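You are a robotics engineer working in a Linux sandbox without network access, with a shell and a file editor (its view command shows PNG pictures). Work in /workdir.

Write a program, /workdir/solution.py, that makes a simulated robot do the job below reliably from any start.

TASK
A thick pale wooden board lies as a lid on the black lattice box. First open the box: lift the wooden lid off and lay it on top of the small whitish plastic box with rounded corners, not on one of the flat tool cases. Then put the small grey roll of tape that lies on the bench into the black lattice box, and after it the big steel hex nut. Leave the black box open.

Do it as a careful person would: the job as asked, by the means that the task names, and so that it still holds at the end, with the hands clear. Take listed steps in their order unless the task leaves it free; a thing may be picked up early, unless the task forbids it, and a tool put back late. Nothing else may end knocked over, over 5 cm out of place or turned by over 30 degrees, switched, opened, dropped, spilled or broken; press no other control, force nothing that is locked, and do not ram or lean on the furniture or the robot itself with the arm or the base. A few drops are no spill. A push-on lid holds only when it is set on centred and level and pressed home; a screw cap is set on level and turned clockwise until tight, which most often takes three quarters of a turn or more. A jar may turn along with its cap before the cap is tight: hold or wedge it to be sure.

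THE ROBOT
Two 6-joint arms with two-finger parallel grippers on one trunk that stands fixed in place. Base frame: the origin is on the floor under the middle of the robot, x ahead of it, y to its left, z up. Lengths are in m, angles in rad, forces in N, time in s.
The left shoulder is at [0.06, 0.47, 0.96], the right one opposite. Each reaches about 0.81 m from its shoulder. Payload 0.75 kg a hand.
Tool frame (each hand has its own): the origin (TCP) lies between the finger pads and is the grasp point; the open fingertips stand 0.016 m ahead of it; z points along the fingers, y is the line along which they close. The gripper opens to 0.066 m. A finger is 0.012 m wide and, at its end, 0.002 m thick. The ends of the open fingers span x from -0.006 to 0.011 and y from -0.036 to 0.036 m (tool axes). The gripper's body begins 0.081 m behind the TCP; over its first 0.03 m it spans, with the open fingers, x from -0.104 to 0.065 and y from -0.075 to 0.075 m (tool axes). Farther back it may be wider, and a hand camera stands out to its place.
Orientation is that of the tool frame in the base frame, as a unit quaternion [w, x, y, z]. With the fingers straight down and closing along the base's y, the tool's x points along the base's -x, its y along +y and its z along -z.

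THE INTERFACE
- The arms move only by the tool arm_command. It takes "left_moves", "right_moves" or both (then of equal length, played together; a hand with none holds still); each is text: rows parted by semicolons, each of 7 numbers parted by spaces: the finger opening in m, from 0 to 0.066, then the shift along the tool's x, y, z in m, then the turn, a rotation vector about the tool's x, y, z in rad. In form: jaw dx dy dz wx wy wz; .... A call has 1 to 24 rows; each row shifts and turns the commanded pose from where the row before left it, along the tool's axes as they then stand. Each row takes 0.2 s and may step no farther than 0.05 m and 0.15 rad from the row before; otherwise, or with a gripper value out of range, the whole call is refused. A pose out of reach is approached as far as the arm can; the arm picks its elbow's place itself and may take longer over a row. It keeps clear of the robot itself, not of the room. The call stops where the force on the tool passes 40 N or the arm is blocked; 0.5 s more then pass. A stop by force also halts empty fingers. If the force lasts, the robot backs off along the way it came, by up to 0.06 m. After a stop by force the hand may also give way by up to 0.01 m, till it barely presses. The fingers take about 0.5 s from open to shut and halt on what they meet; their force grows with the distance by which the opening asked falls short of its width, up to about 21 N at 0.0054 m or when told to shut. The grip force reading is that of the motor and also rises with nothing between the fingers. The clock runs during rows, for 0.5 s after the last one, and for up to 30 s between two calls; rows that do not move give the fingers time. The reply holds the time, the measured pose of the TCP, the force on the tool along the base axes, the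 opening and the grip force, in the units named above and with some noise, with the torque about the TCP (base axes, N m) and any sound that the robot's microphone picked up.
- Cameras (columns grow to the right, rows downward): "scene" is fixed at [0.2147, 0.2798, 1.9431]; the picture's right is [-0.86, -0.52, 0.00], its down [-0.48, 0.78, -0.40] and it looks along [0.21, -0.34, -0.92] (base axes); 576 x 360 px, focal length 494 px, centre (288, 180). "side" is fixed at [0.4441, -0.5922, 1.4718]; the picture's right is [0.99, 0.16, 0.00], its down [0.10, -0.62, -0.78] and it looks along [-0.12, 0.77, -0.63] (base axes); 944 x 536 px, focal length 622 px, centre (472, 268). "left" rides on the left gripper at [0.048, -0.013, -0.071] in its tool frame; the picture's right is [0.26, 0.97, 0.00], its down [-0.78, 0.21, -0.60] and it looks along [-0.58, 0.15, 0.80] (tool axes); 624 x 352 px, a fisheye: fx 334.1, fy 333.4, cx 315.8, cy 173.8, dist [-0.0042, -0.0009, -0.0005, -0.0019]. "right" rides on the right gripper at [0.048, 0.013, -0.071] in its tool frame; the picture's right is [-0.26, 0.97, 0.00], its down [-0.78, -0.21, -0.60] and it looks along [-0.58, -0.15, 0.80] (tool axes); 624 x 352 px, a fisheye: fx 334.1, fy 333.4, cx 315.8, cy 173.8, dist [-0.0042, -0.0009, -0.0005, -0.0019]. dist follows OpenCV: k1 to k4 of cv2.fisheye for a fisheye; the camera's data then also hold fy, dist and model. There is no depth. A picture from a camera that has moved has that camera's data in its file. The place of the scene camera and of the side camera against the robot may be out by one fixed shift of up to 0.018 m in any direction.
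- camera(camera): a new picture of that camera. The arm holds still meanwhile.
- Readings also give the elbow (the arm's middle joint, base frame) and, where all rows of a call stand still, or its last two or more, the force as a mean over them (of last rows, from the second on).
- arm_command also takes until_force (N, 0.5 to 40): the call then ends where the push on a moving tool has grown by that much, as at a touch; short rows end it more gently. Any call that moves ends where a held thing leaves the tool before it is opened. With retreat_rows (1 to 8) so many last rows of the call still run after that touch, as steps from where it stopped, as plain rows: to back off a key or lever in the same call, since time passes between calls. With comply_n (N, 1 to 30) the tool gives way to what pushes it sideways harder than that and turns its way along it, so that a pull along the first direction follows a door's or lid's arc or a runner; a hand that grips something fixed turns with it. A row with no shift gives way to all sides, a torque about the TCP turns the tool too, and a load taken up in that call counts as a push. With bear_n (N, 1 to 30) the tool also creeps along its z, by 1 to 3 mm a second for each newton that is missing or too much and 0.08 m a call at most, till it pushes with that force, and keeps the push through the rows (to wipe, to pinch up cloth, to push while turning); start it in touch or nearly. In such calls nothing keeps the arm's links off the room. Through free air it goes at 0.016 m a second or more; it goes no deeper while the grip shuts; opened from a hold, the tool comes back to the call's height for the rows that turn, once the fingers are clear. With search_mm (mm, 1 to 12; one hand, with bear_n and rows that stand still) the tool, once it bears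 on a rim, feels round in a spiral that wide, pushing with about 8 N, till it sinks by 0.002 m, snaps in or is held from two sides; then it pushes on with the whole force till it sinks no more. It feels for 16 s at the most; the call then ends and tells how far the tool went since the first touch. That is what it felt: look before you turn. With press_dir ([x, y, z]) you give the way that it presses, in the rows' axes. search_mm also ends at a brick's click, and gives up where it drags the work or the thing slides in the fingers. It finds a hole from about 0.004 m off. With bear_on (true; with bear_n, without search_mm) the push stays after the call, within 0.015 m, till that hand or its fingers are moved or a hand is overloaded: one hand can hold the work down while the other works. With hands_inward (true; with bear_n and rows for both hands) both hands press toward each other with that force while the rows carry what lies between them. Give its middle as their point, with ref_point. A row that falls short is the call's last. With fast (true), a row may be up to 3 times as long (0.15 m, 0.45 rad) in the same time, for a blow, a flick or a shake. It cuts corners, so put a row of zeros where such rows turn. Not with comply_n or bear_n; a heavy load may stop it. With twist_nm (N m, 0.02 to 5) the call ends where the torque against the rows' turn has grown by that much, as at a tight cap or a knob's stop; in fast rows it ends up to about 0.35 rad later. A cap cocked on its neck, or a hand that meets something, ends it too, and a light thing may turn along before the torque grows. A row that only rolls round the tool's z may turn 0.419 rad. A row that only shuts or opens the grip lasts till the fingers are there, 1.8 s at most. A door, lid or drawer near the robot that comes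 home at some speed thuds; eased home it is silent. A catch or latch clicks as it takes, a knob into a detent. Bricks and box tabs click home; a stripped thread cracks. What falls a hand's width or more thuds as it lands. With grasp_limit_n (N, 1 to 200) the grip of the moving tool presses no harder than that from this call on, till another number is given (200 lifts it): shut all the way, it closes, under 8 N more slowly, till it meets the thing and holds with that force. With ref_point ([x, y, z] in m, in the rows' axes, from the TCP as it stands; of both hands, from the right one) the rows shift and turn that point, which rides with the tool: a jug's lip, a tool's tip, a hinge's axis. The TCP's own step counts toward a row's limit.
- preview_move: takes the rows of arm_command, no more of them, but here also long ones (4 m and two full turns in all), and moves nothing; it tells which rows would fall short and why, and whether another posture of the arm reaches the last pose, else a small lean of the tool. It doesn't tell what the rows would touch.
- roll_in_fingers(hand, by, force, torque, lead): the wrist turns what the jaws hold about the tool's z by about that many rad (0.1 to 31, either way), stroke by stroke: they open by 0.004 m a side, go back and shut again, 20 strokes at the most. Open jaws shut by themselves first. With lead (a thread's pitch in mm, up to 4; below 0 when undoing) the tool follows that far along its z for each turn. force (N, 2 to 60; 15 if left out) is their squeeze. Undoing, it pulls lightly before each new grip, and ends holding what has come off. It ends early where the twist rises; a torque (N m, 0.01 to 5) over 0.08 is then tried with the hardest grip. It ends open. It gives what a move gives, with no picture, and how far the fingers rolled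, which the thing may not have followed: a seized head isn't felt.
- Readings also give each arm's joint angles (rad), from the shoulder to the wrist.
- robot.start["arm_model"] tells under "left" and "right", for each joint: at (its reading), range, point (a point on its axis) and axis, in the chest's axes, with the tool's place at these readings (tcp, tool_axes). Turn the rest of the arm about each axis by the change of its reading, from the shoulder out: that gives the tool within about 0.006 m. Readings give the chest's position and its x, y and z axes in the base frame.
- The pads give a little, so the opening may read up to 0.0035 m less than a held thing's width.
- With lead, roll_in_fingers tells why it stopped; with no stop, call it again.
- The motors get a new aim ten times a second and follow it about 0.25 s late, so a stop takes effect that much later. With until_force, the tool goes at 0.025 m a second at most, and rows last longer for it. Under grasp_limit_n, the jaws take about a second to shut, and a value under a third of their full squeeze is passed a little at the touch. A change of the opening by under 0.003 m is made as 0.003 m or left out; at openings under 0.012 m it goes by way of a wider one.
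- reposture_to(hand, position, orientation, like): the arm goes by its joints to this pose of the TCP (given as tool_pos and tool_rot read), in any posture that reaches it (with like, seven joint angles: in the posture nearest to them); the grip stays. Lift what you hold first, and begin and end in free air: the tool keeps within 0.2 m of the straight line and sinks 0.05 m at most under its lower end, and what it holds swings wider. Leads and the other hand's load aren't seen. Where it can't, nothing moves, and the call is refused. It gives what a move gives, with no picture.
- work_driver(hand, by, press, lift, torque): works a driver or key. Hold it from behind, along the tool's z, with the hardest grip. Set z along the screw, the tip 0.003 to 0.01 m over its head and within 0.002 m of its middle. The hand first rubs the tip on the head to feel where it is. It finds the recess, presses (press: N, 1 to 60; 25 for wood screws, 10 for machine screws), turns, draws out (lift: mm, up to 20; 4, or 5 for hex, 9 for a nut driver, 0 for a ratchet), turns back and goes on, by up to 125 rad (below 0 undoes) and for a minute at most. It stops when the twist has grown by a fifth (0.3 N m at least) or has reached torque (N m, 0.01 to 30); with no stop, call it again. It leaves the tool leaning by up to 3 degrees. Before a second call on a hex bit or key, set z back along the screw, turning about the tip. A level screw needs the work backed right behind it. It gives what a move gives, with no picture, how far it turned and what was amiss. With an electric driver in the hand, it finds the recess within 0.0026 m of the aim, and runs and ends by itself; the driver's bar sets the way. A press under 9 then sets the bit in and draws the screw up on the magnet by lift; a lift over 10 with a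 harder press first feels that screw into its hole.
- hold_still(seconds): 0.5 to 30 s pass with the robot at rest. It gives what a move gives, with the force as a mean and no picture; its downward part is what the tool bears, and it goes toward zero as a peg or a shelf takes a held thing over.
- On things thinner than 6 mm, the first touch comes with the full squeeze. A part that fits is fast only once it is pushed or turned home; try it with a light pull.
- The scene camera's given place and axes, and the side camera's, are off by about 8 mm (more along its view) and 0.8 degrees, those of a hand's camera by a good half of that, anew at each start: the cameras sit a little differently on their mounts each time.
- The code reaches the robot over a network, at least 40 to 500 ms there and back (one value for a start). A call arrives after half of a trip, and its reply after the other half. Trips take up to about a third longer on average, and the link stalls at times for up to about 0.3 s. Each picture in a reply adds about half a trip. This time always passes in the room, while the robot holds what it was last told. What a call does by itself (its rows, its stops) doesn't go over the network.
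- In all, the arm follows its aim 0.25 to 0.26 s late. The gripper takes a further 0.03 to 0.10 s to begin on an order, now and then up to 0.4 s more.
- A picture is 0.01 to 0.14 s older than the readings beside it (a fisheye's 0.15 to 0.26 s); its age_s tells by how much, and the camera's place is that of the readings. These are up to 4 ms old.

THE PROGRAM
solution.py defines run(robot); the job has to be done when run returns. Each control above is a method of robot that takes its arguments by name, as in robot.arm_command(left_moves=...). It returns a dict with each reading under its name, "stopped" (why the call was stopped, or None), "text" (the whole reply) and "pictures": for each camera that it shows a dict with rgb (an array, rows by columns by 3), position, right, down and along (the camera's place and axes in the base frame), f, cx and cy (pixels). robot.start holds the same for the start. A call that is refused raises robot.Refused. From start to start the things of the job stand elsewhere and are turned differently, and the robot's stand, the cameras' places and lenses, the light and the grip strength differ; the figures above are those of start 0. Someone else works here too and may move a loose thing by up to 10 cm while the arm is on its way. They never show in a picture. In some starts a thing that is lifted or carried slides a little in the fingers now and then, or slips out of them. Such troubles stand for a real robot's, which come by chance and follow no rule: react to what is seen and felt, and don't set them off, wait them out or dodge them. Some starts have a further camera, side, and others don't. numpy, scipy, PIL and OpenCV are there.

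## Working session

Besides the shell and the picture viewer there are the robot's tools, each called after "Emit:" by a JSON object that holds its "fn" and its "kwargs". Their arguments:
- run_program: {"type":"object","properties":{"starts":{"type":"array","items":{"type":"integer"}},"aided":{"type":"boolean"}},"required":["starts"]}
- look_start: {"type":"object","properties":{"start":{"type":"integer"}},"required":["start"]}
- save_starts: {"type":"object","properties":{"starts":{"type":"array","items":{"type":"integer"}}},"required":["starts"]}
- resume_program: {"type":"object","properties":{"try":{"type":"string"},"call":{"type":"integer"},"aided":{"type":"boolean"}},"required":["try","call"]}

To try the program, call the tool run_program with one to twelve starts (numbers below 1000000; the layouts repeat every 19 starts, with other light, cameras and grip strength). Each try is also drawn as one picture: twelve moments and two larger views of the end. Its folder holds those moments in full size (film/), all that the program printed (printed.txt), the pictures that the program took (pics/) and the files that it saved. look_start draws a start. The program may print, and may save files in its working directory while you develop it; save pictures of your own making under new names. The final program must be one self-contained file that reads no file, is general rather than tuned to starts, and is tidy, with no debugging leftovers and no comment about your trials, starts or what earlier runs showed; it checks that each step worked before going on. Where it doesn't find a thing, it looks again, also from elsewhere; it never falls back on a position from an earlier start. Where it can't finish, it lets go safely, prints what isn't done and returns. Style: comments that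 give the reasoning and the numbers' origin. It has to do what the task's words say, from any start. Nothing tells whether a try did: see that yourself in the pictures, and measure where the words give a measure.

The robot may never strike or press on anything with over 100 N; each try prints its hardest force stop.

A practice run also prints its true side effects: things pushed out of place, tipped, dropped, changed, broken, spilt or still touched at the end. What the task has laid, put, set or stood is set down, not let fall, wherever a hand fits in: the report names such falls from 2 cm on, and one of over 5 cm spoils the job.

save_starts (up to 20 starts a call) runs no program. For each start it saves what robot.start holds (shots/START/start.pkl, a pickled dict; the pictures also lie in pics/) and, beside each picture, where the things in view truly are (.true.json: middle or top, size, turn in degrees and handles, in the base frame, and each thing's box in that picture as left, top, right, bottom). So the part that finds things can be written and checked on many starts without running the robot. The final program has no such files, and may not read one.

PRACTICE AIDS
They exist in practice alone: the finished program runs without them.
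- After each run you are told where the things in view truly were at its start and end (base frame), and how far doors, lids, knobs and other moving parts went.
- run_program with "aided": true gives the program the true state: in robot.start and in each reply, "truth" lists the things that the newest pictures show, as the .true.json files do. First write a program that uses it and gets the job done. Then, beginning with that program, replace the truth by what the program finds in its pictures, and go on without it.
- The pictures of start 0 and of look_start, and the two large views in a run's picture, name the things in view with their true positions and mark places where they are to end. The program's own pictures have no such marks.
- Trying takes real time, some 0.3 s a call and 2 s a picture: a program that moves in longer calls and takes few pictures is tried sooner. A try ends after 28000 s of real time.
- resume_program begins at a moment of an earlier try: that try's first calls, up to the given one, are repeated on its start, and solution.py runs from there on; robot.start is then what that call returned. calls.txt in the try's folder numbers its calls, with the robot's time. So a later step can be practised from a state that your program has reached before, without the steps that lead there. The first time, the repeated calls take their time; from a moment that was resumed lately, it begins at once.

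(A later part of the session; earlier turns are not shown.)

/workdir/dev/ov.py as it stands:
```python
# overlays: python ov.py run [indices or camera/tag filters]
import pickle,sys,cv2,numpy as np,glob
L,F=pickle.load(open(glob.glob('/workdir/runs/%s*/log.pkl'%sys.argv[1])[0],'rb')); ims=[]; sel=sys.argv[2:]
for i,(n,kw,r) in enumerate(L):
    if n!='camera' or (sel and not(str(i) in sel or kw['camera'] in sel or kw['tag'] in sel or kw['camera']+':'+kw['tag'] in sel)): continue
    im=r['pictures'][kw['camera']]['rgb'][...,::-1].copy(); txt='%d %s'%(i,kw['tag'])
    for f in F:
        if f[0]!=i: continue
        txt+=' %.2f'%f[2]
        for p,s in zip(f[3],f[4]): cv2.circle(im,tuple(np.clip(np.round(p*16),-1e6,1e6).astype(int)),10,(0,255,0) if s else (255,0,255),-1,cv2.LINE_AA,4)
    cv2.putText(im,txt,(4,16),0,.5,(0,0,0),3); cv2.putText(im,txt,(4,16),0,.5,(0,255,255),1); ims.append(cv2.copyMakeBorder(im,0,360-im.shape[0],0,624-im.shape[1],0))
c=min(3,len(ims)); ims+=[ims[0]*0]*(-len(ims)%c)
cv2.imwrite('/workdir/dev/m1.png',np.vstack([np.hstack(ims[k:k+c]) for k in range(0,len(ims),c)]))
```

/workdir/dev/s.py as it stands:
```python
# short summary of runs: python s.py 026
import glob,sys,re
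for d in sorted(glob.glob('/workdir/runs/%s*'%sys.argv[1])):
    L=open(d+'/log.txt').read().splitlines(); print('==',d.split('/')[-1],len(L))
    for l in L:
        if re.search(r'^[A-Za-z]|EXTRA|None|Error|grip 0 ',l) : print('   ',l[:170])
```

Emit:
{"fn": "run_program", "kwargs": {"starts": [200,201,202,203,204,205,206,207,208,209,210,211]}}

```text
start 200: the program ran to its end; ended at 235 s after 105 calls; force stops 0; side effects: none; picture: runs/032_start200/film.png
truly, at the start (base frame, m): shelf board middle [0.553, 0.104, 0.92], turned 178.0 degrees; screw assortment box middle [0.464, -0.171, 0.855], turned -4.0 degrees; tape roll middle [0.39, 0.05, 0.827], turned 0.0 degrees; plastic basket middle [0.553, 0.104, 0.855], turned 88.0 degrees; hex nut middle [0.319, 0.117, 0.816], turned 175.0 degrees; screwdriver middle [0.334, -0.161, 0.821], turned 80.0 degrees; bundled rag middle [0.359, -0.03, 0.827], turned 0.0 degrees; bundled rain hat middle [0.502, 0.762, 0.856], turned 20.0 degrees; work glove middle [0.427, 0.533, 0.852], turned 100.0 degrees; work glove middle [0.408, 0.528, 0.824], turned 70.0 degrees; cardboard box middle [0.435, -0.4, 0.91], turned 2.0 degrees; parts list sheet middle [0.42, 1.02, 0.81], its own corners [[0.327, 0.885, 0.81], [0.527, 0.895, 0.81], [0.513, 1.155, 0.81], [0.313, 1.145, 0.81]], 100% lying open; hex bolt middle [0.348, 0.392, 0.817], turned 30.0 degrees; pump guide sheet middle [0.351, 0.264, 0.81], its own corners [[0.296, 0.17, 0.81], [0.416, 0.177, 0.81], [0.405, 0.357, 0.81], [0.285, 0.35, 0.811]], 100% lying open
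truly, at the end (base frame, m): shelf board middle [0.46, -0.153, 0.92], turned 162.0 degrees; screw assortment box middle [0.464, -0.171, 0.855], turned -4.0 degrees; tape roll middle [0.532, 0.153, 0.831], turned 93.0 degrees; plastic basket middle [0.553, 0.105, 0.855], turned 88.0 degrees; hex nut middle [0.564, 0.086, 0.82], turned 90.0 degrees; work glove middle [0.427, 0.533, 0.852], turned 100.0 degrees; cardboard box middle [0.435, -0.4, 0.91], turned 2.0 degrees; work glove middle [0.408, 0.528, 0.824], turned 70.0 degrees; hex bolt middle [0.348, 0.392, 0.817], turned 30.0 degrees; shopping bag middle [0.51, -0.655, 0.974]; bundled rain hat middle [0.502, 0.762, 0.856], turned 20.0 degrees; pump guide sheet middle [0.351, 0.264, 0.81], its own corners [[0.296, 0.17, 0.81], [0.416, 0.177, 0.81], [0.405, 0.357, 0.81], [0.285, 0.35, 0.811]], 100% lying open
truly, parts that move: plumbing cupboard door turns from 0 (shut) to 110 (open) degrees: 0 at the start, 0 to 0 on the way, 0 at the end
Done: the lid lies on the white box, the tape and the nut in the black box.

start 201: the program ran to its end; ended at 254 s after 116 calls; force stops 0; side effects: none; picture: runs/032_start201/film.png
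truly, at the start (base frame, m): shelf board middle [0.52, 0.18, 0.92], turned 90.0 degrees; screw assortment box middle [0.494, -0.009, 0.855], turned -84.0 degrees; tape roll middle [0.39, 0.05, 0.827], turned 0.0 degrees; plastic basket middle [0.52, 0.18, 0.855], turned 0.0 degrees; hex nut middle [0.318, 0.06, 0.816], turned -70.0 degrees; bundled rag middle [0.359, -0.03, 0.827], turned 0.0 degrees; pump guide sheet middle [0.351, 0.264, 0.81], its own corners [[0.296, 0.17, 0.81], [0.416, 0.177, 0.81], [0.405, 0.357, 0.81], [0.285, 0.35, 0.811]], 100% lying open; screwdriver middle [0.334, -0.161, 0.821], turned 80.0 degrees; hex bolt middle [0.348, 0.392, 0.817], turned 30.0 degrees; work glove middle [0.549, 0.328, 0.824], turned 92.0 degrees; work glove middle [0.427, 0.533, 0.852], turned 100.0 degrees; work glove middle [0.408, 0.528, 0.824], turned 70.0 degrees; cardboard box middle [0.435, -0.4, 0.91], turned 2.0 degrees
truly, at the end (base frame, m): shelf board middle [0.485, -0.012, 0.92], turned 86.0 degrees; screw assortment box middle [0.494, -0.009, 0.855], turned -85.0 degrees; tape roll middle [0.466, 0.171, 0.831], turned -109.0 degrees; plastic basket middle [0.518, 0.18, 0.855], turned 0.0 degrees; hex nut middle [0.535, 0.179, 0.82], turned 91.0 degrees; cardboard box middle [0.435, -0.4, 0.91], turned 2.0 degrees; work glove middle [0.427, 0.533, 0.852], turned 100.0 degrees; work glove middle [0.408, 0.528, 0.824], turned 70.0 degrees; shopping bag middle [0.51, -0.655, 0.974]; hex bolt middle [0.348, 0.392, 0.817], turned 30.0 degrees; bundled rain hat middle [0.502, 0.762, 0.856], turned 20.0 degrees
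truly, parts that move: plumbing cupboard door turns from 0 (shut) to 110 (open) degrees: 0 at the start, 0 to 0 on the way, 0 at the end
Done: the lid lies on the white box, the tape and the nut in the black box.

start 202: the program ran to its end; ended at 256 s after 106 calls; force stops 0; side effects: none; picture: runs/032_start202/film.png
truly, at the start (base frame, m): shelf board middle [0.47, 0.18, 0.92], turned 90.0 degrees; screw assortment box middle [0.445, -0.032, 0.855], turned -92.0 degrees; tape roll middle [0.34, 0.05, 0.827], turned 0.0 degrees; plastic basket middle [0.47, 0.18, 0.855], turned 0.0 degrees; hex nut middle [0.323, 0.139, 0.816], turned -99.0 degrees; bundled rag middle [0.309, -0.03, 0.827], turned 0.0 degrees; screwdriver middle [0.284, -0.161, 0.821], turned 80.0 degrees; pump guide sheet middle [0.301, 0.264, 0.81], its own corners [[0.246, 0.17, 0.81], [0.366, 0.177, 0.81], [0.355, 0.357, 0.81], [0.235, 0.35, 0.811]], 100% lying open; hex bolt middle [0.298, 0.392, 0.817], turned 30.0 degrees; cardboard box middle [0.385, -0.4, 0.91], turned 2.0 degrees; work glove middle [0.499, 0.328, 0.824], turned 92.0 degrees; heater guide sheet middle [0.67, -0.12, 0.97], its own corners [[0.769, -0.212, 0.97], [0.781, -0.043, 0.97], [0.571, -0.028, 0.97], [0.559, -0.197, 0.97]], 100% lying open; work glove middle [0.377, 0.533, 0.852], turned 100.0 degrees; cardboard box middle [0.67, -0.12, 0.89], turned 0.0 degrees; work glove middle [0.358, 0.528, 0.824], turned 70.0 degrees
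truly, at the end (base frame, m): shelf board middle [0.427, -0.031, 0.92], turned 95.0 degrees; screw assortment box middle [0.444, -0.032, 0.855], turned -92.0 degrees; tape roll middle [0.438, 0.158, 0.831], turned -43.0 degrees; plastic basket middle [0.468, 0.18, 0.855], turned 0.0 degrees; hex nut middle [0.524, 0.18, 0.82], turned -90.0 degrees; cardboard box middle [0.385, -0.4, 0.91], turned 2.0 degrees; work glove middle [0.377, 0.533, 0.852], turned 100.0 degrees; shopping bag middle [0.46, -0.655, 0.974]; work glove middle [0.358, 0.528, 0.824], turned 70.0 degrees; hex bolt middle [0.298, 0.392, 0.817], turned 30.0 degrees; box middle [0.34, -0.835, 0.852], turned 6.0 degrees
Done: the lid lies on the white box, the tape and the nut in the black box.

start 203: the program ran to its end; ended at 249 s after 112 calls; force stops 0; side effects: none; picture: runs/032_start203/film.png
truly, at the start (base frame, m): shelf board middle [0.52, 0.18, 0.92], turned 90.0 degrees; screw assortment box middle [0.524, -0.092, 0.855], turned -87.0 degrees; tape roll middle [0.39, 0.05, 0.827], turned 0.0 degrees; plastic basket middle [0.52, 0.18, 0.855], turned 0.0 degrees; hex nut middle [0.31, 0.059, 0.816], turned -46.0 degrees; bundled rag middle [0.359, -0.03, 0.827], turned 0.0 degrees; screwdriver middle [0.334, -0.161, 0.821], turned 80.0 degrees; pump guide sheet middle [0.351, 0.264, 0.81], its own corners [[0.296, 0.17, 0.81], [0.416, 0.177, 0.81], [0.405, 0.357, 0.81], [0.285, 0.35, 0.811]], 100% lying open; hex bolt middle [0.348, 0.392, 0.817], turned 30.0 degrees; work glove middle [0.549, 0.328, 0.824], turned 92.0 degrees; cardboard box middle [0.435, -0.4, 0.91], turned 2.0 degrees; work glove middle [0.427, 0.533, 0.852], turned 100.0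 degrees; work glove middle [0.408, 0.528, 0.824], turned 70.0 degrees
truly, at the end (base frame, m): shelf board middle [0.506, -0.091, 0.92], turned 97.0 degrees; screw assortment box middle [0.523, -0.092, 0.855], turned -87.0 degrees; tape roll middle [0.552, 0.18, 0.831], turned 38.0 degrees; plastic basket middle [0.518, 0.18, 0.855], turned 0.0 degrees; hex nut middle [0.493, 0.178, 0.82], turned 148.0 degrees; cardboard box middle [0.435, -0.4, 0.91], turned 2.0 degrees; work glove middle [0.427, 0.533, 0.852], turned 100.0 degrees; work glove middle [0.408, 0.528, 0.824], turned 70.0 degrees; shopping bag middle [0.51, -0.655, 0.974]; hex bolt middle [0.348, 0.392, 0.817], turned 30.0 degrees; bundled rain hat middle [0.502, 0.762, 0.856], turned 20.0 degrees
truly, parts that move: plumbing cupboard door turns from 0 (shut) to 110 (open) degrees: 0 at the start, 0 to 0 on the way, 0 at the end
Done: the lid lies on the white box, the tape and the nut in the black box.

start 204: the program ran to its end; ended at 238 s after 111 calls; force stops 0; side effects: none; picture: runs/032_start204/film.png
truly, at the start (base frame, m): shelf board middle [0.47, 0.18, 0.92], turned 90.0 degrees; screw assortment box middle [0.387, -0.143, 0.855], turned 90.0 degrees; tape roll middle [0.34, 0.05, 0.827], turned 0.0 degrees; plastic basket middle [0.47, 0.18, 0.855], turned 0.0 degrees; hex nut middle [0.261, 0.141, 0.816], turned 42.0 degrees; bundled rag middle [0.309, -0.03, 0.827], turned 0.0 degrees; screwdriver middle [0.284, -0.161, 0.821], turned 80.0 degrees; pump guide sheet middle [0.301, 0.264, 0.81], its own corners [[0.246, 0.17, 0.81], [0.366, 0.177, 0.81], [0.355, 0.357, 0.81], [0.235, 0.35, 0.811]], 100% lying open; work glove middle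 [0.499, 0.328, 0.824], turned 92.0 degrees; hex bolt middle [0.298, 0.392, 0.817], turned 30.0 degrees; work glove middle [0.377, 0.533, 0.852], turned 100.0 degrees; cardboard box middle [0.385, -0.4, 0.91], turned 2.0 degrees; work glove middle [0.358, 0.528, 0.824], turned 70.0 degrees; heater guide sheet middle [0.67, -0.12, 0.97], its own corners [[0.769, -0.212, 0.97], [0.781, -0.043, 0.97], [0.571, -0.028, 0.97], [0.559, -0.197, 0.97]], 100% lying open; screwdriver middle [0.71, 0.088, 0.821], turned -81.0 degrees; cardboard box middle [0.67, -0.12, 0.89], turned 0.0 degrees
truly, at the end (base frame, m): shelf board middle [0.368, -0.141, 0.92], turned 98.0 degrees; screw assortment box middle [0.387, -0.143, 0.855], turned 90.0 degrees; tape roll middle [0.423, 0.165, 0.831], turned -74.0 degrees; plastic basket middle [0.468, 0.18, 0.855], turned 0.0 degrees; hex nut middle [0.501, 0.181, 0.82], turned 29.0 degrees; cardboard box middle [0.385, -0.4, 0.91], turned 2.0 degrees; work glove middle [0.377, 0.533, 0.852], turned 100.0 degrees; shopping bag middle [0.46, -0.655, 0.974]; work glove middle [0.358, 0.528, 0.824], turned 70.0 degrees; hex bolt middle [0.298, 0.392, 0.817], turned 30.0 degrees; bundled rain hat middle [0.452, 0.762, 0.856], turned 20.0 degrees
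truly, parts that move: plumbing cupboard door turns from 0 (shut) to 110 (open) degrees: 0 at the start, 0 to 0 on the way, 0 at the end
Done: the lid lies on the white box, the tape and the nut in the black box.

start 205: the program ran to its end; ended at 14 s after 5 calls; force stops 0; side effects: none; picture: runs/032_start205/film.png
truly, at the start (base frame, m): shelf board middle [0.57, 0.13, 0.92], turned 90.0 degrees; screw assortment box middle [0.548, -0.225, 0.855], turned 149.0 degrees; tape roll middle [0.44, 0.0, 0.827], turned 0.0 degrees; plastic basket middle [0.57, 0.13, 0.855], turned 0.0 degrees; hex nut middle [0.415, 0.064, 0.816], turned -160.0 degrees; bundled rag middle [0.409, -0.08, 0.827], turned 0.0 degrees; screwdriver middle [0.384, -0.211, 0.821], turned 80.0 degrees; pump guide sheet middle [0.401, 0.214, 0.81], its own corners [[0.346, 0.12, 0.81], [0.466, 0.127, 0.81], [0.455, 0.307, 0.81], [0.335, 0.3, 0.811]], 100% lying open; hex bolt middle [0.398, 0.342, 0.817], turned 30.0 degrees; work glove middle [0.599, 0.278, 0.824], turned 92.0 degrees; work glove middle [0.477, 0.483, 0.852], turned 100.0 degrees; cardboard box middle [0.485, -0.45, 0.91], turned 2.0 degrees; work glove middle [0.458, 0.478, 0.824], turned 70.0 degrees
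truly, at the end (base frame, m): shelf board middle [0.57, 0.13, 0.92], turned 90.0 degrees; screw assortment box middle [0.548, -0.225, 0.855], turned 149.0 degrees; tape roll middle [0.44, 0.0, 0.827], turned 0.0 degrees; plastic basket middle [0.57, 0.13, 0.855], turned 0.0 degrees; hex nut middle [0.415, 0.064, 0.816], turned -160.0 degrees; cardboard box middle [0.485, -0.45, 0.91], turned 2.0 degrees; work glove middle [0.477, 0.483, 0.852], turned 100.0 degrees; work glove middle [0.458, 0.478, 0.824], turned 70.0 degrees; hex bolt middle [0.398, 0.342, 0.817], turned 30.0 degrees; shopping bag middle [0.56, -0.705, 0.974]; bundled rain hat middle [0.552, 0.712, 0.856], turned 20.0 degrees
Not done: the lid lies neither on the black box nor on the white one

start 206: the program ran to its end; ended at 263 s after 118 calls; force stops 0; side effects: none; picture: runs/032_start206/film.png
truly, at the start (base frame, m): shelf board middle [0.47, 0.18, 0.92], turned 90.0 degrees; screw assortment box middle [0.454, -0.052, 0.855], turned 8.0 degrees; tape roll middle [0.34, 0.05, 0.827], turned 0.0 degrees; plastic basket middle [0.47, 0.18, 0.855], turned 0.0 degrees; hex nut middle [0.408, 0.054, 0.816], turned 86.0 degrees; bundled rag middle [0.309, -0.03, 0.827], turned 0.0 degrees; screwdriver middle [0.284, -0.161, 0.821], turned 80.0 degrees; pump guide sheet middle [0.301, 0.264, 0.81], its own corners [[0.246, 0.17, 0.81], [0.366, 0.177, 0.81], [0.355, 0.357, 0.81], [0.235, 0.35, 0.811]], 100% lying open; hex bolt middle [0.298, 0.392, 0.817], turned 30.0 degrees; work glove middle [0.499, 0.328, 0.824], turned 92.0 degrees; work glove middle [0.377, 0.533, 0.852], turned 100.0 degrees; work glove middle [0.358, 0.528, 0.824], turned 70.0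 degrees; cardboard box middle [0.385, -0.4, 0.91], turned 2.0 degrees; heater guide sheet middle [0.67, -0.12, 0.97], its own corners [[0.769, -0.212, 0.97], [0.781, -0.043, 0.97], [0.571, -0.028, 0.97], [0.559, -0.197, 0.97]], 100% lying open; cardboard box middle [0.67, -0.12, 0.89], turned 0.0 degrees; screwdriver middle [0.71, 0.088, 0.821], turned -81.0 degrees
truly, at the end (base frame, m): shelf board middle [0.419, -0.074, 0.92], turned 100.0 degrees; screw assortment box middle [0.454, -0.053, 0.855], turned 8.0 degrees; tape roll middle [0.505, 0.192, 0.831], turned 67.0 degrees; plastic basket middle [0.468, 0.181, 0.855], turned 0.0 degrees; hex nut middle [0.439, 0.178, 0.82], turned -29.0 degrees; cardboard box middle [0.385, -0.4, 0.91], turned 2.0 degrees; work glove middle [0.377, 0.533, 0.852], turned 100.0 degrees; shopping bag middle [0.46, -0.655, 0.974]; work glove middle [0.358, 0.528, 0.824], turned 70.0 degrees; hex bolt middle [0.298, 0.392, 0.817], turned 30.0 degrees; bundled rain hat middle [0.452, 0.762, 0.856], turned 20.0 degrees; box middle [0.34, -0.835, 0.852], turned 6.0 degrees
Done: the lid lies on the white box, the tape and the nut in the black box.

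start 207: the program ran to its end; ended at 286 s after 116 calls; force stops 0; side effects: none; picture: runs/032_start207/film.png
truly, at the start (base frame, m): shelf board middle [0.47, 0.18, 0.92], turned 90.0 degrees; screw assortment box middle [0.407, -0.174, 0.855], turned -17.0 degrees; tape roll middle [0.34, 0.05, 0.827], turned 0.0 degrees; plastic basket middle [0.47, 0.18, 0.855], turned 0.0 degrees; hex nut middle [0.274, 0.139, 0.816], turned -49.0 degrees; pump guide sheet middle [0.301, 0.264, 0.81], its own corners [[0.246, 0.17, 0.81], [0.366, 0.177, 0.81], [0.355, 0.357, 0.81], [0.235, 0.35, 0.811]], 100% lying open; screwdriver middle [0.284, -0.161, 0.821], turned 80.0 degrees; bundled rag middle [0.309, -0.03, 0.827], turned 0.0 degrees; hex bolt middle [0.298, 0.392, 0.817], turned 30.0 degrees; work glove middle [0.499, 0.328, 0.824], turned 92.0 degrees; work glove middle [0.377, 0.533, 0.852], turned 100.0 degrees; work glove middle [0.358, 0.528, 0.824], turned 70.0 degrees; cardboard box middle [0.385, -0.4, 0.91], turned 2.0 degrees; heater guide sheet middle [0.67, -0.12, 0.97], its own corners [[0.769, -0.212, 0.97], [0.781, -0.043, 0.97], [0.571, -0.028, 0.97], [0.559, -0.197, 0.97]], 100% lying open
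truly, at the end (base frame, m): shelf board middle [0.376, -0.163, 0.92], turned 99.0 degrees; screw assortment box middle [0.407, -0.174, 0.855], turned -17.0 degrees; tape roll middle [0.512, 0.194, 0.831], turned 39.0 degrees; plastic basket middle [0.468, 0.18, 0.855], turned 0.0 degrees; hex nut middle [0.448, 0.178, 0.82], turned 90.0 degrees; cardboard box middle [0.385, -0.4, 0.91], turned 2.0 degrees; work glove middle [0.377, 0.533, 0.852], turned 100.0 degrees; shopping bag middle [0.46, -0.655, 0.974]; work glove middle [0.358, 0.528, 0.824], turned 70.0 degrees; hex bolt middle [0.298, 0.392, 0.817], turned 30.0 degrees; bundled rain hat middle [0.452, 0.762, 0.856], turned 20.0 degrees; box middle [0.34, -0.835, 0.852], turned 6.0 degrees
truly, parts that move: plumbing cupboard door turns from 0 (shut) to 110 (open) degrees: 0 at the start, 0 to 0 on the way, 0 at the end
Done: the lid lies on the white box, the tape and the nut in the black box.

start 208: the program ran to its end; ended at 259 s after 87 calls; force stops 0; side effects: none; picture: runs/032_start208/film.png
truly, at the start (base frame, m): shelf board middle [0.47, 0.13, 0.92], turned 90.0 degrees; screw assortment box middle [0.435, -0.149, 0.855], turned 82.0 degrees; tape roll middle [0.34, 0.0, 0.827], turned 0.0 degrees; plastic basket middle [0.47, 0.13, 0.855], turned 0.0 degrees; hex nut middle [0.279, 0.094, 0.816], turned -120.0 degrees; bundled rag middle [0.309, -0.08, 0.827], turned 0.0 degrees; pump guide sheet middle [0.301, 0.214, 0.81], its own corners [[0.246, 0.12, 0.81], [0.366, 0.127, 0.81], [0.355, 0.307, 0.81], [0.235, 0.3, 0.811]], 100% lying open; screwdriver middle [0.284, -0.211, 0.821], turned 80.0 degrees; hex bolt middle [0.298, 0.342, 0.817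], turned 30.0 degrees; work glove middle [0.499, 0.278, 0.824], turned 92.0 degrees; work glove middle [0.377, 0.483, 0.852], turned 100.0 degrees; work glove middle [0.358, 0.478, 0.824], turned 70.0 degrees; heater guide sheet middle [0.67, -0.17, 0.97], its own corners [[0.769, -0.262, 0.97], [0.781, -0.093, 0.97], [0.571, -0.078, 0.97], [0.559, -0.247, 0.97]], 100% lying open; cardboard box middle [0.385, -0.45, 0.91], turned 2.0 degrees
truly, at the end (base frame, m): shelf board middle [0.395, 0.135, 0.92], turned 90.0 degrees; screw assortment box middle [0.435, -0.149, 0.855], turned 82.0 degrees; tape roll middle [0.34, 0.0, 0.827], turned 0.0 degrees; plastic basket middle [0.467, 0.13, 0.855], turned 0.0 degrees; hex nut middle [0.279, 0.094, 0.816], turned -120.0 degrees; cardboard box middle [0.385, -0.45, 0.91], turned 2.0 degrees; work glove middle [0.377, 0.483, 0.852], turned 100.0 degrees; work glove middle [0.358, 0.478, 0.824], turned 70.0 degrees; shopping bag middle [0.46, -0.705, 0.974]; hex bolt middle [0.298, 0.342, 0.817], turned 30.0 degrees; bundled rain hat middle [0.452, 0.712, 0.856], turned 20.0 degrees
Not done: the lid did not come to lie on the white box

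start 209: the program ran to its end; ended at 274 s after 106 calls; force stops 0; side effects: none; picture: runs/032_start209/film.png
truly, at the start (base frame, m): shelf board middle [0.52, 0.13, 0.92], turned 90.0 degrees; screw assortment box middle [0.459, -0.217, 0.855], turned -176.0 degrees; tape roll middle [0.39, 0.0, 0.827], turned 0.0 degrees; plastic basket middle [0.52, 0.13, 0.855], turned 0.0 degrees; hex nut middle [0.473, 0.012, 0.816], turned -152.0 degrees; bundled rag middle [0.359, -0.08, 0.827], turned 0.0 degrees; screwdriver middle [0.334, -0.211, 0.821], turned 80.0 degrees; bundled rain hat middle [0.502, 0.712, 0.856], turned 20.0 degrees; work glove middle [0.427, 0.483, 0.852], turned 100.0 degrees; work glove middle [0.408, 0.478, 0.824], turned 70.0 degrees; parts list sheet middle [0.42, 0.97, 0.81], its own corners [[0.327, 0.835, 0.81], [0.527, 0.845, 0.81], [0.513, 1.105, 0.81], [0.313, 1.095, 0.81]], 100% lying open; cardboard box middle [0.435, -0.45, 0.91], turned 2.0 degrees; bottle middle [0.67, 0.83, 0.875], turned 0.0 degrees; pump guide sheet middle [0.351, 0.214, 0.81], its own corners [[0.296, 0.12, 0.81], [0.416, 0.127, 0.81], [0.405, 0.307, 0.81], [0.285, 0.3, 0.811]], 100% lying open; box middle [0.61, 0.99, 0.89], turned 5.0 degrees
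truly, at the end (base frame, m): shelf board middle [0.452, -0.197, 0.92], turned 82.0 degrees; screw assortment box middle [0.459, -0.217, 0.855], turned -176.0 degrees; tape roll middle [0.515, 0.14, 0.831], turned 53.0 degrees; plastic basket middle [0.517, 0.131, 0.855], turned 0.0 degrees; hex nut middle [0.463, 0.12, 0.82], turned -143.0 degrees; cardboard box middle [0.435, -0.45, 0.91], turned 2.0 degrees; work glove middle [0.427, 0.483, 0.852], turned 100.0 degrees; work glove middle [0.408, 0.478, 0.824], turned 70.0 degrees; shopping bag middle [0.51, -0.705, 0.974]; hex bolt middle [0.348, 0.342, 0.817], turned 30.0 degrees; bundled rain hat middle [0.502, 0.712, 0.856], turned 20.0 degrees
Done: the lid lies on the white box, the tape and the nut in the black box.

start 210: the program ran to its end; ended at 226 s after 106 calls; force stops 0; side effects: none; picture: runs/032_start210/film.png
truly, at the start (base frame, m): shelf board middle [0.496, 0.167, 0.92], turned 89.0 degrees; screw assortment box middle [0.408, -0.162, 0.855], turned -176.0 degrees; tape roll middle [0.34, 0.05, 0.827], turned 0.0 degrees; plastic basket middle [0.496, 0.167, 0.855], turned -1.0 degrees; hex nut middle [0.269, 0.086, 0.816], turned 119.0 degrees; screwdriver middle [0.284, -0.161, 0.821], turned 80.0 degrees; bundled rag middle [0.309, -0.03, 0.827], turned 0.0 degrees; pump guide sheet middle [0.301, 0.264, 0.81], its own corners [[0.246, 0.17, 0.81], [0.366, 0.177, 0.81], [0.355, 0.357, 0.81], [0.235, 0.35, 0.811]], 100% lying open; work glove middle [0.499, 0.328, 0.824], turned 92.0 degrees; hex bolt middle [0.298, 0.392, 0.817], turned 30.0 degrees; work glove middle [0.377, 0.533, 0.852], turned 100.0 degrees; cardboard box middle [0.385, -0.4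, 0.91], turned 2.0 degrees; work glove middle [0.358, 0.528, 0.824], turned 70.0 degrees; heater guide sheet middle [0.67, -0.12, 0.97], its own corners [[0.769, -0.212, 0.97], [0.781, -0.043, 0.97], [0.571, -0.028, 0.97], [0.559, -0.197, 0.97]], 100% lying open; screwdriver middle [0.71, 0.088, 0.821], turned -81.0 degrees; cardboard box middle [0.67, -0.12, 0.89], turned 0.0 degrees
truly, at the end (base frame, m): shelf board middle [0.401, -0.145, 0.92], turned -2.0 degrees; screw assortment box middle [0.408, -0.162, 0.855], turned -176.0 degrees; tape roll middle [0.448, 0.146, 0.831], turned -98.0 degrees; plastic basket middle [0.495, 0.167, 0.855], turned -1.0 degrees; hex nut middle [0.524, 0.166, 0.82], turned 110.0 degrees; cardboard box middle [0.385, -0.4, 0.91], turned 2.0 degrees; work glove middle [0.377, 0.533, 0.852], turned 100.0 degrees; shopping bag middle [0.46, -0.655, 0.974]; work glove middle [0.358, 0.528, 0.824], turned 70.0 degrees; hex bolt middle [0.298, 0.392, 0.817], turned 30.0 degrees; bundled rain hat middle [0.452, 0.762, 0.856], turned 20.0 degrees; box middle [0.34, -0.835, 0.852], turned 6.0 degrees
truly, parts that move: plumbing cupboard door turns from 0 (shut) to 110 (open) degrees: 0 at the start, 0 to 0 on the way, 0 at the end
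Done: the lid lies on the white box, the tape and the nut in the black box.

start 211: the program ran to its end; ended at 259 s after 112 calls; force stops 0; side effects: none; picture: runs/032_start211/film.png
truly, at the start (base frame, m): shelf board middle [0.47, 0.13, 0.92], turned 90.0 degrees; screw assortment box middle [0.455, -0.223, 0.855], turned 66.0 degrees; tape roll middle [0.34, 0.0, 0.827], turned 0.0 degrees; plastic basket middle [0.47, 0.13, 0.855], turned 0.0 degrees; hex nut middle [0.256, -0.002, 0.816], turned -114.0 degrees; bundled rag middle [0.309, -0.08, 0.827], turned 0.0 degrees; screwdriver middle [0.284, -0.211, 0.821], turned 80.0 degrees; pump guide sheet middle [0.301, 0.214, 0.81], its own corners [[0.246, 0.12, 0.81], [0.366, 0.127, 0.81], [0.355, 0.307, 0.81], [0.235, 0.3, 0.811]], 100% lying open; hex bolt middle [0.298, 0.342, 0.817], turned 30.0 degrees; work glove middle [0.499, 0.278, 0.824], turned 92.0 degrees; work glove middle [0.377, 0.483, 0.852], turned 100.0 degrees; work glove middle [0.358, 0.478, 0.824], turned 70.0 degrees; cardboard box middle [0.385, -0.45, 0.91], turned 2.0 degrees; heater guide sheet middle [0.67, -0.17, 0.97], its own corners [[0.769, -0.262, 0.97], [0.781, -0.093, 0.97], [0.571, -0.078, 0.97], [0.559, -0.247, 0.97]], 100% lying open
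truly, at the end (base frame, m): shelf board middle [0.436, -0.215, 0.92], turned 84.0 degrees; screw assortment box middle [0.455, -0.223, 0.855], turned 66.0 degrees; tape roll middle [0.519, 0.146, 0.831], turned 22.0 degrees; plastic basket middle [0.467, 0.13, 0.855], turned 0.0 degrees; hex nut middle [0.451, 0.128, 0.82], turned -29.0 degrees; cardboard box middle [0.385, -0.45, 0.91], turned 2.0 degrees; work glove middle [0.377, 0.483, 0.852], turned 100.0 degrees; work glove middle [0.358, 0.478, 0.824], turned 70.0 degrees; shopping bag middle [0.46, -0.705, 0.974]; bundled rain hat middle [0.452, 0.712, 0.856], turned 20.0 degrees; hex bolt middle [0.298, 0.342, 0.817], turned 30.0 degrees
truly, parts that move: plumbing cupboard door turns from 0 (shut) to 110 (open) degrees: 0 at the start, 0 to 0 on the way, 0 at the end
Done: the lid lies on the white box, the tape and the nut in the black box.
```

```bash
cd /workdir/dev; cat ../runs/032_start205/log.txt; echo; head -60 ../runs/032_start208/log.txt; python ov.py 032_start205 scene; cp m1.png m2.png; python ov.py 032_start208 $(grep "\] left" ../runs/032_start208/log.txt | head -5 | sed 's/.*\[\([0-9]*\)\] left.*/\1/') 16 17 18;  python -c "
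import cv2,numpy as np
a,b=cv2.imread('m2.png'),cv2.imread('m1.png'); a=cv2.copyMakeBorder(a,0,0,0,b.shape[1]-a.shape[1],0); cv2.imwrite('m1.png',np.vstack([a,b]))"
```

```text
   7.2 open_box  l [ 240  563 1135] err [ 0  3 -5] rot 1.5 F [ -7  -6 -10] jaw 0.066 q2 1.77
   8.2 open_box  r [ 273  -97 1098] err [ 0 -1 -2] rot 0.1 F [-11 -16 -12] jaw 0.066 q2 1.08
  12.4 open_box  r [ 201 -522 1138] err [ 1 -2 -2] rot 1.3 F [ -7   5 -11] jaw 0.066 q2 1.86
  [4] scene open_box
      locate(next 0.57) board [553 115 920] yaw 90 tilt 0 score 0.84 share 1.00 
      locate(next 0.59) black box [ 237 -187  856] yaw 89 tilt 0 score 0.60 share 1.00 
Not done: the lid lies neither on the black box nor on the white one
  [5] scene 

   5.2 open_box  l [ 312  170 1096] err [ 1  0 -4] rot 0.1 F [-9 11 -9] jaw 0.0661 q2 1.29
   9.7 open_box  l [ 239  562 1140] err [-1  2  0] rot 1.2 F [-6 -4 -9] jaw 0.0661 q2 1.75
  11.3 open_box  r [ 282  -69 1099] err [ 0  0 -1] rot 0.2 F [13 20 11] jaw 0.0661 q2 1.04
  16.3 open_box  r [ 201 -522 1136] err [ 1 -2 -4] rot 1.8 F [ -5   4 -11] jaw 0.0661 q2 1.87
  [5] scene open_box
      locate(next 0.57) board [480 146 924] yaw 91 tilt 0 score 0.86 share 1.00 
      locate(next 0.52) black box [480 146 854] yaw -180 tilt 0 score 0.59 share 0.52 
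      locate(next 0.34) tape [354  17 828] yaw 0 tilt 0 score 0.65 share 1.00 
      locate(next 0.41) nut [293 109 817] yaw 17 tilt 0 score 0.61 share 1.00 
  23.1 slide_lid l [ 397  199 1072] err [-3 -8  2] rot 1.1 F [-11  10  -6] jaw 0.0661 q2 1.31
  [7] left slide_lid
      measure |n|1.8 [ -8 -13] off [ 1.1  0.9  0.2 -1.5  1.  -0.5] step [ 0  4 -8] as board [477 128 932] yaw 89 tilt 3 score 0.82 share 0.80 
  30.1 slide_lid l [548 145 990] err [-1 -1 -2] rot 0.7 F [-16  14  -5] jaw 0.0661 q2 1.01
  32.8 slide_lid l [572 137 937] err [ 0 -1  1] rot 0.4 F [-18  12  -2] jaw 0.0661 q2 0.97
  38.0 slide_lid l [480 140 930] err [ 3  1 -4] rot 0.7 F [ 16 -10  -2] jaw 0.0661 q2 1.00
  40.0 slide_lid l [476 140 931] err [ 3  1 -3] rot 0.8 F [ 16 -10  -1] jaw 0.0661 q2 1.00
  43.4 slide_lid l [487 138 975] err [-1 -1 -9] rot 0.7 F [ 8 -7 -4] jaw 0.0661 q2 1.01
  46.1 open_box  l [ 489  138 1099] err [ 2 -1 -1] rot 0.5 F [ 9 -7  0] jaw 0.0661 q2 0.99
  51.3 open_box  l [ 236  560 1140] err [-4  0  0] rot 1.1 F [ 4 -1 -6] jaw 0.0661 q2 1.77
  [15] scene open_box
      locate(next 0.50) board [401 138 925] yaw 90 tilt 0 score 0.77 share 1.00 
      locate(next 0.43) black box [468 132 851] yaw -179 tilt 0 score 0.57 share 0.48 
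      locate(next 0.34) tape [347   5 829] yaw 0 tilt 0 score 0.67 share 1.00 
      locate(next 0.41) nut [283  97 817] yaw 46 tilt 0 score 0.58 share 0.97 
  58.2 slide_lid l [ 326  202 1068] err [-3 -6 -2] rot 1.1 F [-7  9 -5] jaw 0.0661 q2 1.55
  [17] left slide_lid
      measure |n|0.4 [-1  0] off [ 1.3  0.9  0.2 -1.5  1.1 -0.3] step [1 1 0] as board [399 136 921] yaw 90 tilt 0 score 0.84 share 0.77 
  63.7 slide_lid l [478 141 992] err [ 0 -2 -1] rot 0.4 F [-12  13  -3] jaw 0.0661 q2 1.23
  66.5 slide_lid l [498 145 933] err [-1  2 -3] rot 0.4 F [-1 -1  4] jaw 0.0661 q2 1.29
  67.9 slide_lid l [500 143 936] err [ 1  0 -1] rot 0.1 F [-14  13  -3] jaw 0.0661 q2 1.28
  70.6 slide_lid l [477 144 929] err [-1  2 -6] rot 1.4 F [ 2 -1 -8] jaw 0.0661 q2 1.27
  74.0 slide_lid l [493 143 978] err [ 0  0 -8] rot 1.1 F [ 1 -1 -9] jaw 0.0661 q2 1.08
  76.5 open_box  l [ 495  142 1096] err [ 2 -1 -4] rot 0.7 F [ 0 -1 -7] jaw 0.0661 q2 0.99
  81.5 open_box  l [ 236  559 1137] err [-4 -1 -3] rot 0.6 F [-5 -5 -9] jaw 0.0661 q2 1.78
  [25] scene open_box
      locate(next 0.50) board [400 137 927] yaw 90 tilt 0 score 0.77 share 1.00 
      locate(next 0.43) black box [468 131 853] yaw -179 tilt 0 score 0.57 share 0.48 
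      locate(next 0.34) tape [346   5 829] yaw 0 tilt 0 score 0.66 share 1.00 
      locate(next 0.41) nut [283  98 817] yaw 35 tilt 0 score 0.57 share 0.92 
  88.0 slide_lid l [ 328  207 1075] err [ 0 -1  5] rot 1.4 F [-8  9 -6] jaw 0.0661 q2 1.55
  [27] left slide_lid
      measure |n|0.4 [0 1] off [ 1.2  1.1  0.1 -1.4  1.2 -0.3] step [ 0 -1  0] as board [399 139 921] yaw 90 tilt 0 score 0.84 share 0.78 
  93.1 slide_lid l [479 141 991] err [ 1 -3 -1] rot 0.3 F [-11  12  -3] jaw 0.0661 q2 1.23
  95.9 slide_lid l [499 143 936] err [ 0 -1  0] rot 0.1 F [ 2 -3  6] jaw 0.0661 q2 1.28
  98.3 slide_lid l [476 144 935] err [-1  0 -1] rot 0.4 F [ 7 -5 -6] jaw 0.0661 q2 1.28
 100.1 slide_lid l [474 144 937] err [-1  0  1] rot 0.1 F [ 15 -13  -1] jaw 0.0661 q2 1.28
 103.5 slide_lid l [488 144 984] err [-2  0 -2] rot 0.4 F [ 1 -1 -8] jaw 0.0661 q2 1.09
 106.0 open_box  l [ 490  144 1102] err [0 0 2] rot 0.2 F [ 9 -6 -1] jaw 0.0661 q2 1.00
 111.0 open_box  l [ 237  561 1133] err [-3  1 -7] rot 0.8 F [-4 -5 -7] jaw 0.0661 q2 1.79
  [35] scene open_box
      locate(next 0.50) board [400 137 927] yaw 90 tilt 0 score 0.77 share 1.00 
      locate(next 0.43) black box [468 132 852] yaw -179 tilt 0 score 0.57 share 0.48 
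      locate(next 0.34) tape [346   5 829] yaw 0 tilt 0 score 0.66 share 1.00 
      locate(next 0.41) nut [283  96 817] yaw 23 tilt 0 score 0.58 share 0.97 
 117.1 slide_lid l [ 327  203 1074] err [-1 -5  4] rot 1.1 F [-8 10 -6] jaw 0.0661 q2 1.53
  [37] left slide_lid
      measure |n|0.2 [0 0] off [ 1.3  1.1  0.  -1.5  1.2 -0.3] step [0 0 0] as board [399 137 920] yaw 90 tilt 0 score 0.84 share 0.78 
 121.9 slide_lid l [477 142 991] err [ 0 -1 -1] rot 0.5 F [-13  13  -5] jaw 0.0661 q2 1.24
 124.3 slide_lid l [497 142 938] err [-1 -1  2] rot 0.2 F [ 1 -3  6] jaw 0.0661 q2 1.28
 127.1 slide_lid l [477 143 939] err [0 0 3] rot 0.3 F [ 12 -10  -2] jaw 0.0661 q2 1.28
```

View /workdir/dev/m1.png

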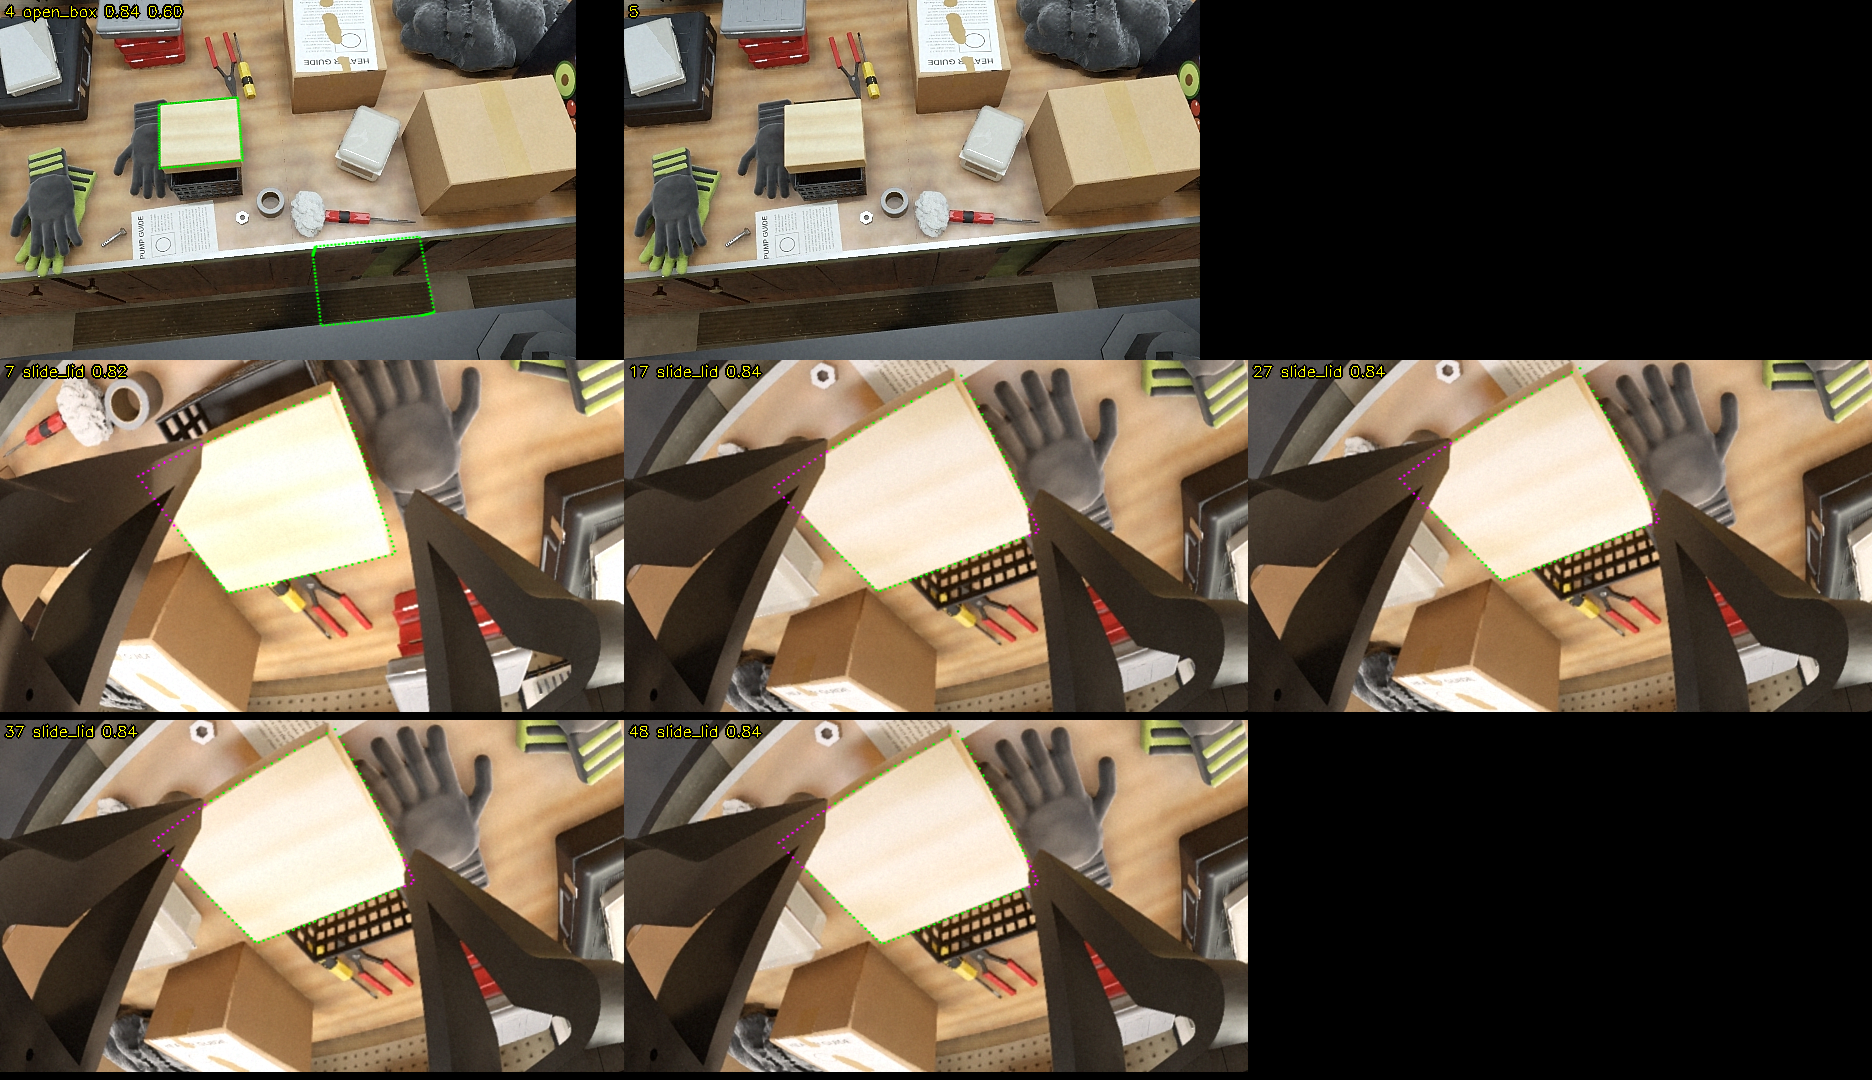

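```bash
cd /workdir/dev; python s.py 032 | cut -c1-120; for s in 107 110; do grep -c . ../runs/031_start$s/log.txt; grep "scene" ../runs/031_start$s/log.txt | cut -c1-200; done
```

```text
== 032_start200 146
      53.1 reposture err [2 7 8] q [-0.22 -0.13  2.32  0.85 -0.49  0.89] None
      69.2 grip 0 [508 240 921] opening 0.0409 force 32.8
     125.3 reposture err [-4 -5  3] q [ 0.46 -0.51  1.77 -0.02  1.85  0.02] None
     146.6 grip 0 [365  48 844] opening 0.0112 force 33.6
     199.7 grip 0 [324 117 836] opening 0.0255 force 33.6
    Done: the lid lies on the white box, the tape and the nut in the black box.
== 032_start201 154
      53.7 reposture err [-6 -8 -4] q [-1.36  0.39  1.66 -1.95 -1.72  2.58] None
      69.9 grip 0 [379 158 921] opening 0.0412 force 33.3
     124.2 reposture err [-4 -1  4] q [ 0.46 -0.5   1.76  0.01  1.86  0.01] None
     145.9 grip 0 [381  77 846] opening 0.0118 force 33.0
     214.0 grip 0 [317  66 829] opening 0.0256 force 33.5
    Done: the lid lies on the white box, the tape and the nut in the black box.
== 032_start202 149
      55.9 reposture err [-4 -6  4] q [-1.46 -0.28  2.48 -1.67 -1.24  2.52] None
      74.1 grip 0 [335 208 921] opening 0.0406 force 33.2
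     135.2 reposture err [-1 -1 -1] q [ 0.46 -0.49  1.77  0.    1.86  0.01] None
     158.7 grip 0 [341  78 840] opening 0.0125 force 32.9
     220.2 grip 0 [324 142 833] opening 0.0256 force 32.7
    Done: the lid lies on the white box, the tape and the nut in the black box.
== 032_start203 152
      53.5 reposture err [ -4 -10   3] q [-1.27 -0.23  2.44 -1.56 -1.09  2.53] None
      71.7 grip 0 [379 215 921] opening 0.0406 force 32.1
     133.0 reposture err [0 0 5] q [ 0.46 -0.49  1.75  0.01  1.86  0.  ] None
     153.9 grip 0 [364  61 842] opening 0.0097 force 32.1
     205.7 grip 0 [310  65 830] opening 0.0256 force 31.9
    Done: the lid lies on the white box, the tape and the nut in the black box.
== 032_start204 154
      52.5 reposture err [ -6 -11   4] q [-1.46 -0.31  2.51 -1.64 -1.21  2.52] None
      69.7 grip 0 [338 213 921] opening 0.0406 force 32.8
     135.6 reposture err [-1 -1  2] q [ 0.45 -0.49  1.76  0.01  1.86  0.  ] None
     154.2 grip 0 [339  77 843] opening 0.0092 force 32.4
     206.1 grip 0 [265 148 834] opening 0.0254 force 32.9
    Done: the lid lies on the white box, the tape and the nut in the black box.
== 032_start205 8
    Not done: the lid lies neither on the black box nor on the white one
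== 032_start206 158
      55.0 reposture err [-7 -9  3] q [-1.52 -0.06  2.27 -1.79 -1.42  2.49] None
      72.6 grip 0 [328 201 921] opening 0.0408 force 33.2
     141.7 reposture err [-2  0  0] q [ 0.46 -0.49  1.77  0.01  1.86  0.  ] None
     165.3 grip 0 [313  60 843] opening 0.0089 force 32.7
     222.0 grip 0 [408  61 836] opening 0.0254 force 33.1
    Done: the lid lies on the white box, the tape and the nut in the black box.
== 032_start207 156
      55.9 reposture err [-5 -8  4] q [-1.46 -0.3   2.5  -1.66 -1.22  2.53] None
      78.8 grip 0 [337 211 921] opening 0.0408 force 27.0
     160.3 reposture err [-1  0  4] q [ 0.46 -0.49  1.75  0.    1.86  0.  ] None
     184.8 grip 0 [321  48 843] opening 0.0117 force 27.1
     244.6 grip 0 [276 142 831] opening 0.0256 force 27.0
    Done: the lid lies on the white box, the tape and the nut in the black box.
== 032_start208 128
    Not done: the lid did not come to lie on the white box
== 032_start209 148
      55.2 reposture err [3 4 7] q [-0.81 -0.45  2.61 -0.79 -0.43  2.23] None
      75.1 grip 0 [390 178 921] opening 0.0409 force 26.3
     146.3 reposture err [1 0 5] q [ 0.46 -0.49  1.75  0.    1.85  0.01] None
     172.3 grip 0 [385   6 844] opening 0.0103 force 25.7
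     234.2 grip 0 [468  11 837] opening 0.0258 force 26.0
    Done: the lid lies on the white box, the tape and the nut in the black box.
== 032_start210 148
      52.9 reposture err [-7 -9 -1] q [-1.41  0.43  1.58 -1.94 -1.72  2.61] None
      70.1 grip 0 [365 145 922] opening 0.0407 force 29.1
     119.5 reposture err [ 3 -4 -3] q [ 0.45 -0.48  1.77 -0.02  1.85  0.03] None
     138.3 grip 0 [337  72 841] opening 0.009 force 29.2
     193.6 grip 0 [273  81 830] opening 0.0255 force 29.1
    Done: the lid lies on the white box, the tape and the nut in the black box.
== 032_start211 155
      55.7 reposture err [ -7 -12   4] q [-1.46 -0.19  2.4  -1.6  -1.16  2.52] None
      74.0 grip 0 [334 161 921] opening 0.0409 force 28.6
     146.6 reposture err [ 2 -3  8] q [ 0.46 -0.49  1.74 -0.02  1.85  0.02] None
     167.4 grip 0 [312 -13 843] opening 0.0092 force 27.7
     223.8 grip 0 [249  -8 828] opening 0.0255 force 28.4
    Done: the lid lies on the white box, the tape and the nut in the black box.
172
  [5] scene open_box board [470 180 920]/90/0 black box [470 180 855]/0/0 white box [445 -32 855]/-92/0 tape [340  50 827]/0/90 nut [323 139 816]/-99/0
  [15] scene open_box board [390 179 920]/90/0 black box [467 180 855]/0/0
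  [30] scene watch_lid board [391 179 989]/89/2
  [35] scene watch_lid board [388 115 987]/97/6
  [40] scene watch_lid board [409  26 986]/97/6
  [43] scene watch_lid board [424 -12 974]/97/6
  [46] scene watch_lid board [428 -31 953]/97/7
  [60] scene open_box board [422 -31 920]/98/0 white box [444 -32 855]/-92/0
  [61] scene stow
  [70] scene stow
  [101] scene stow
  [123] scene finish
164
  [4] scene open_box board [570 130 920]/90/0 black box [570 130 855]/0/0 white box [ 548 -225  855]/149/0 tape [440   0 827]/0/90 nut [415  64 816]/-160/0
  [13] scene open_box board [490 136 920]/89/0
  [30] scene watch_lid board [496 135 986]/89/5
  [37] scene watch_lid board [442 -80 983]/77/8
  [42] scene watch_lid board [ 485 -156  988]/76/8
  [47] scene watch_lid board [ 513 -193  973]/77/8
  [50] scene watch_lid board [ 520 -207  951]/76/8
  [64] scene open_box board [ 515 -205  920]/77/0
  [65] scene stow
  [89] scene stow
  [121] scene finish
```

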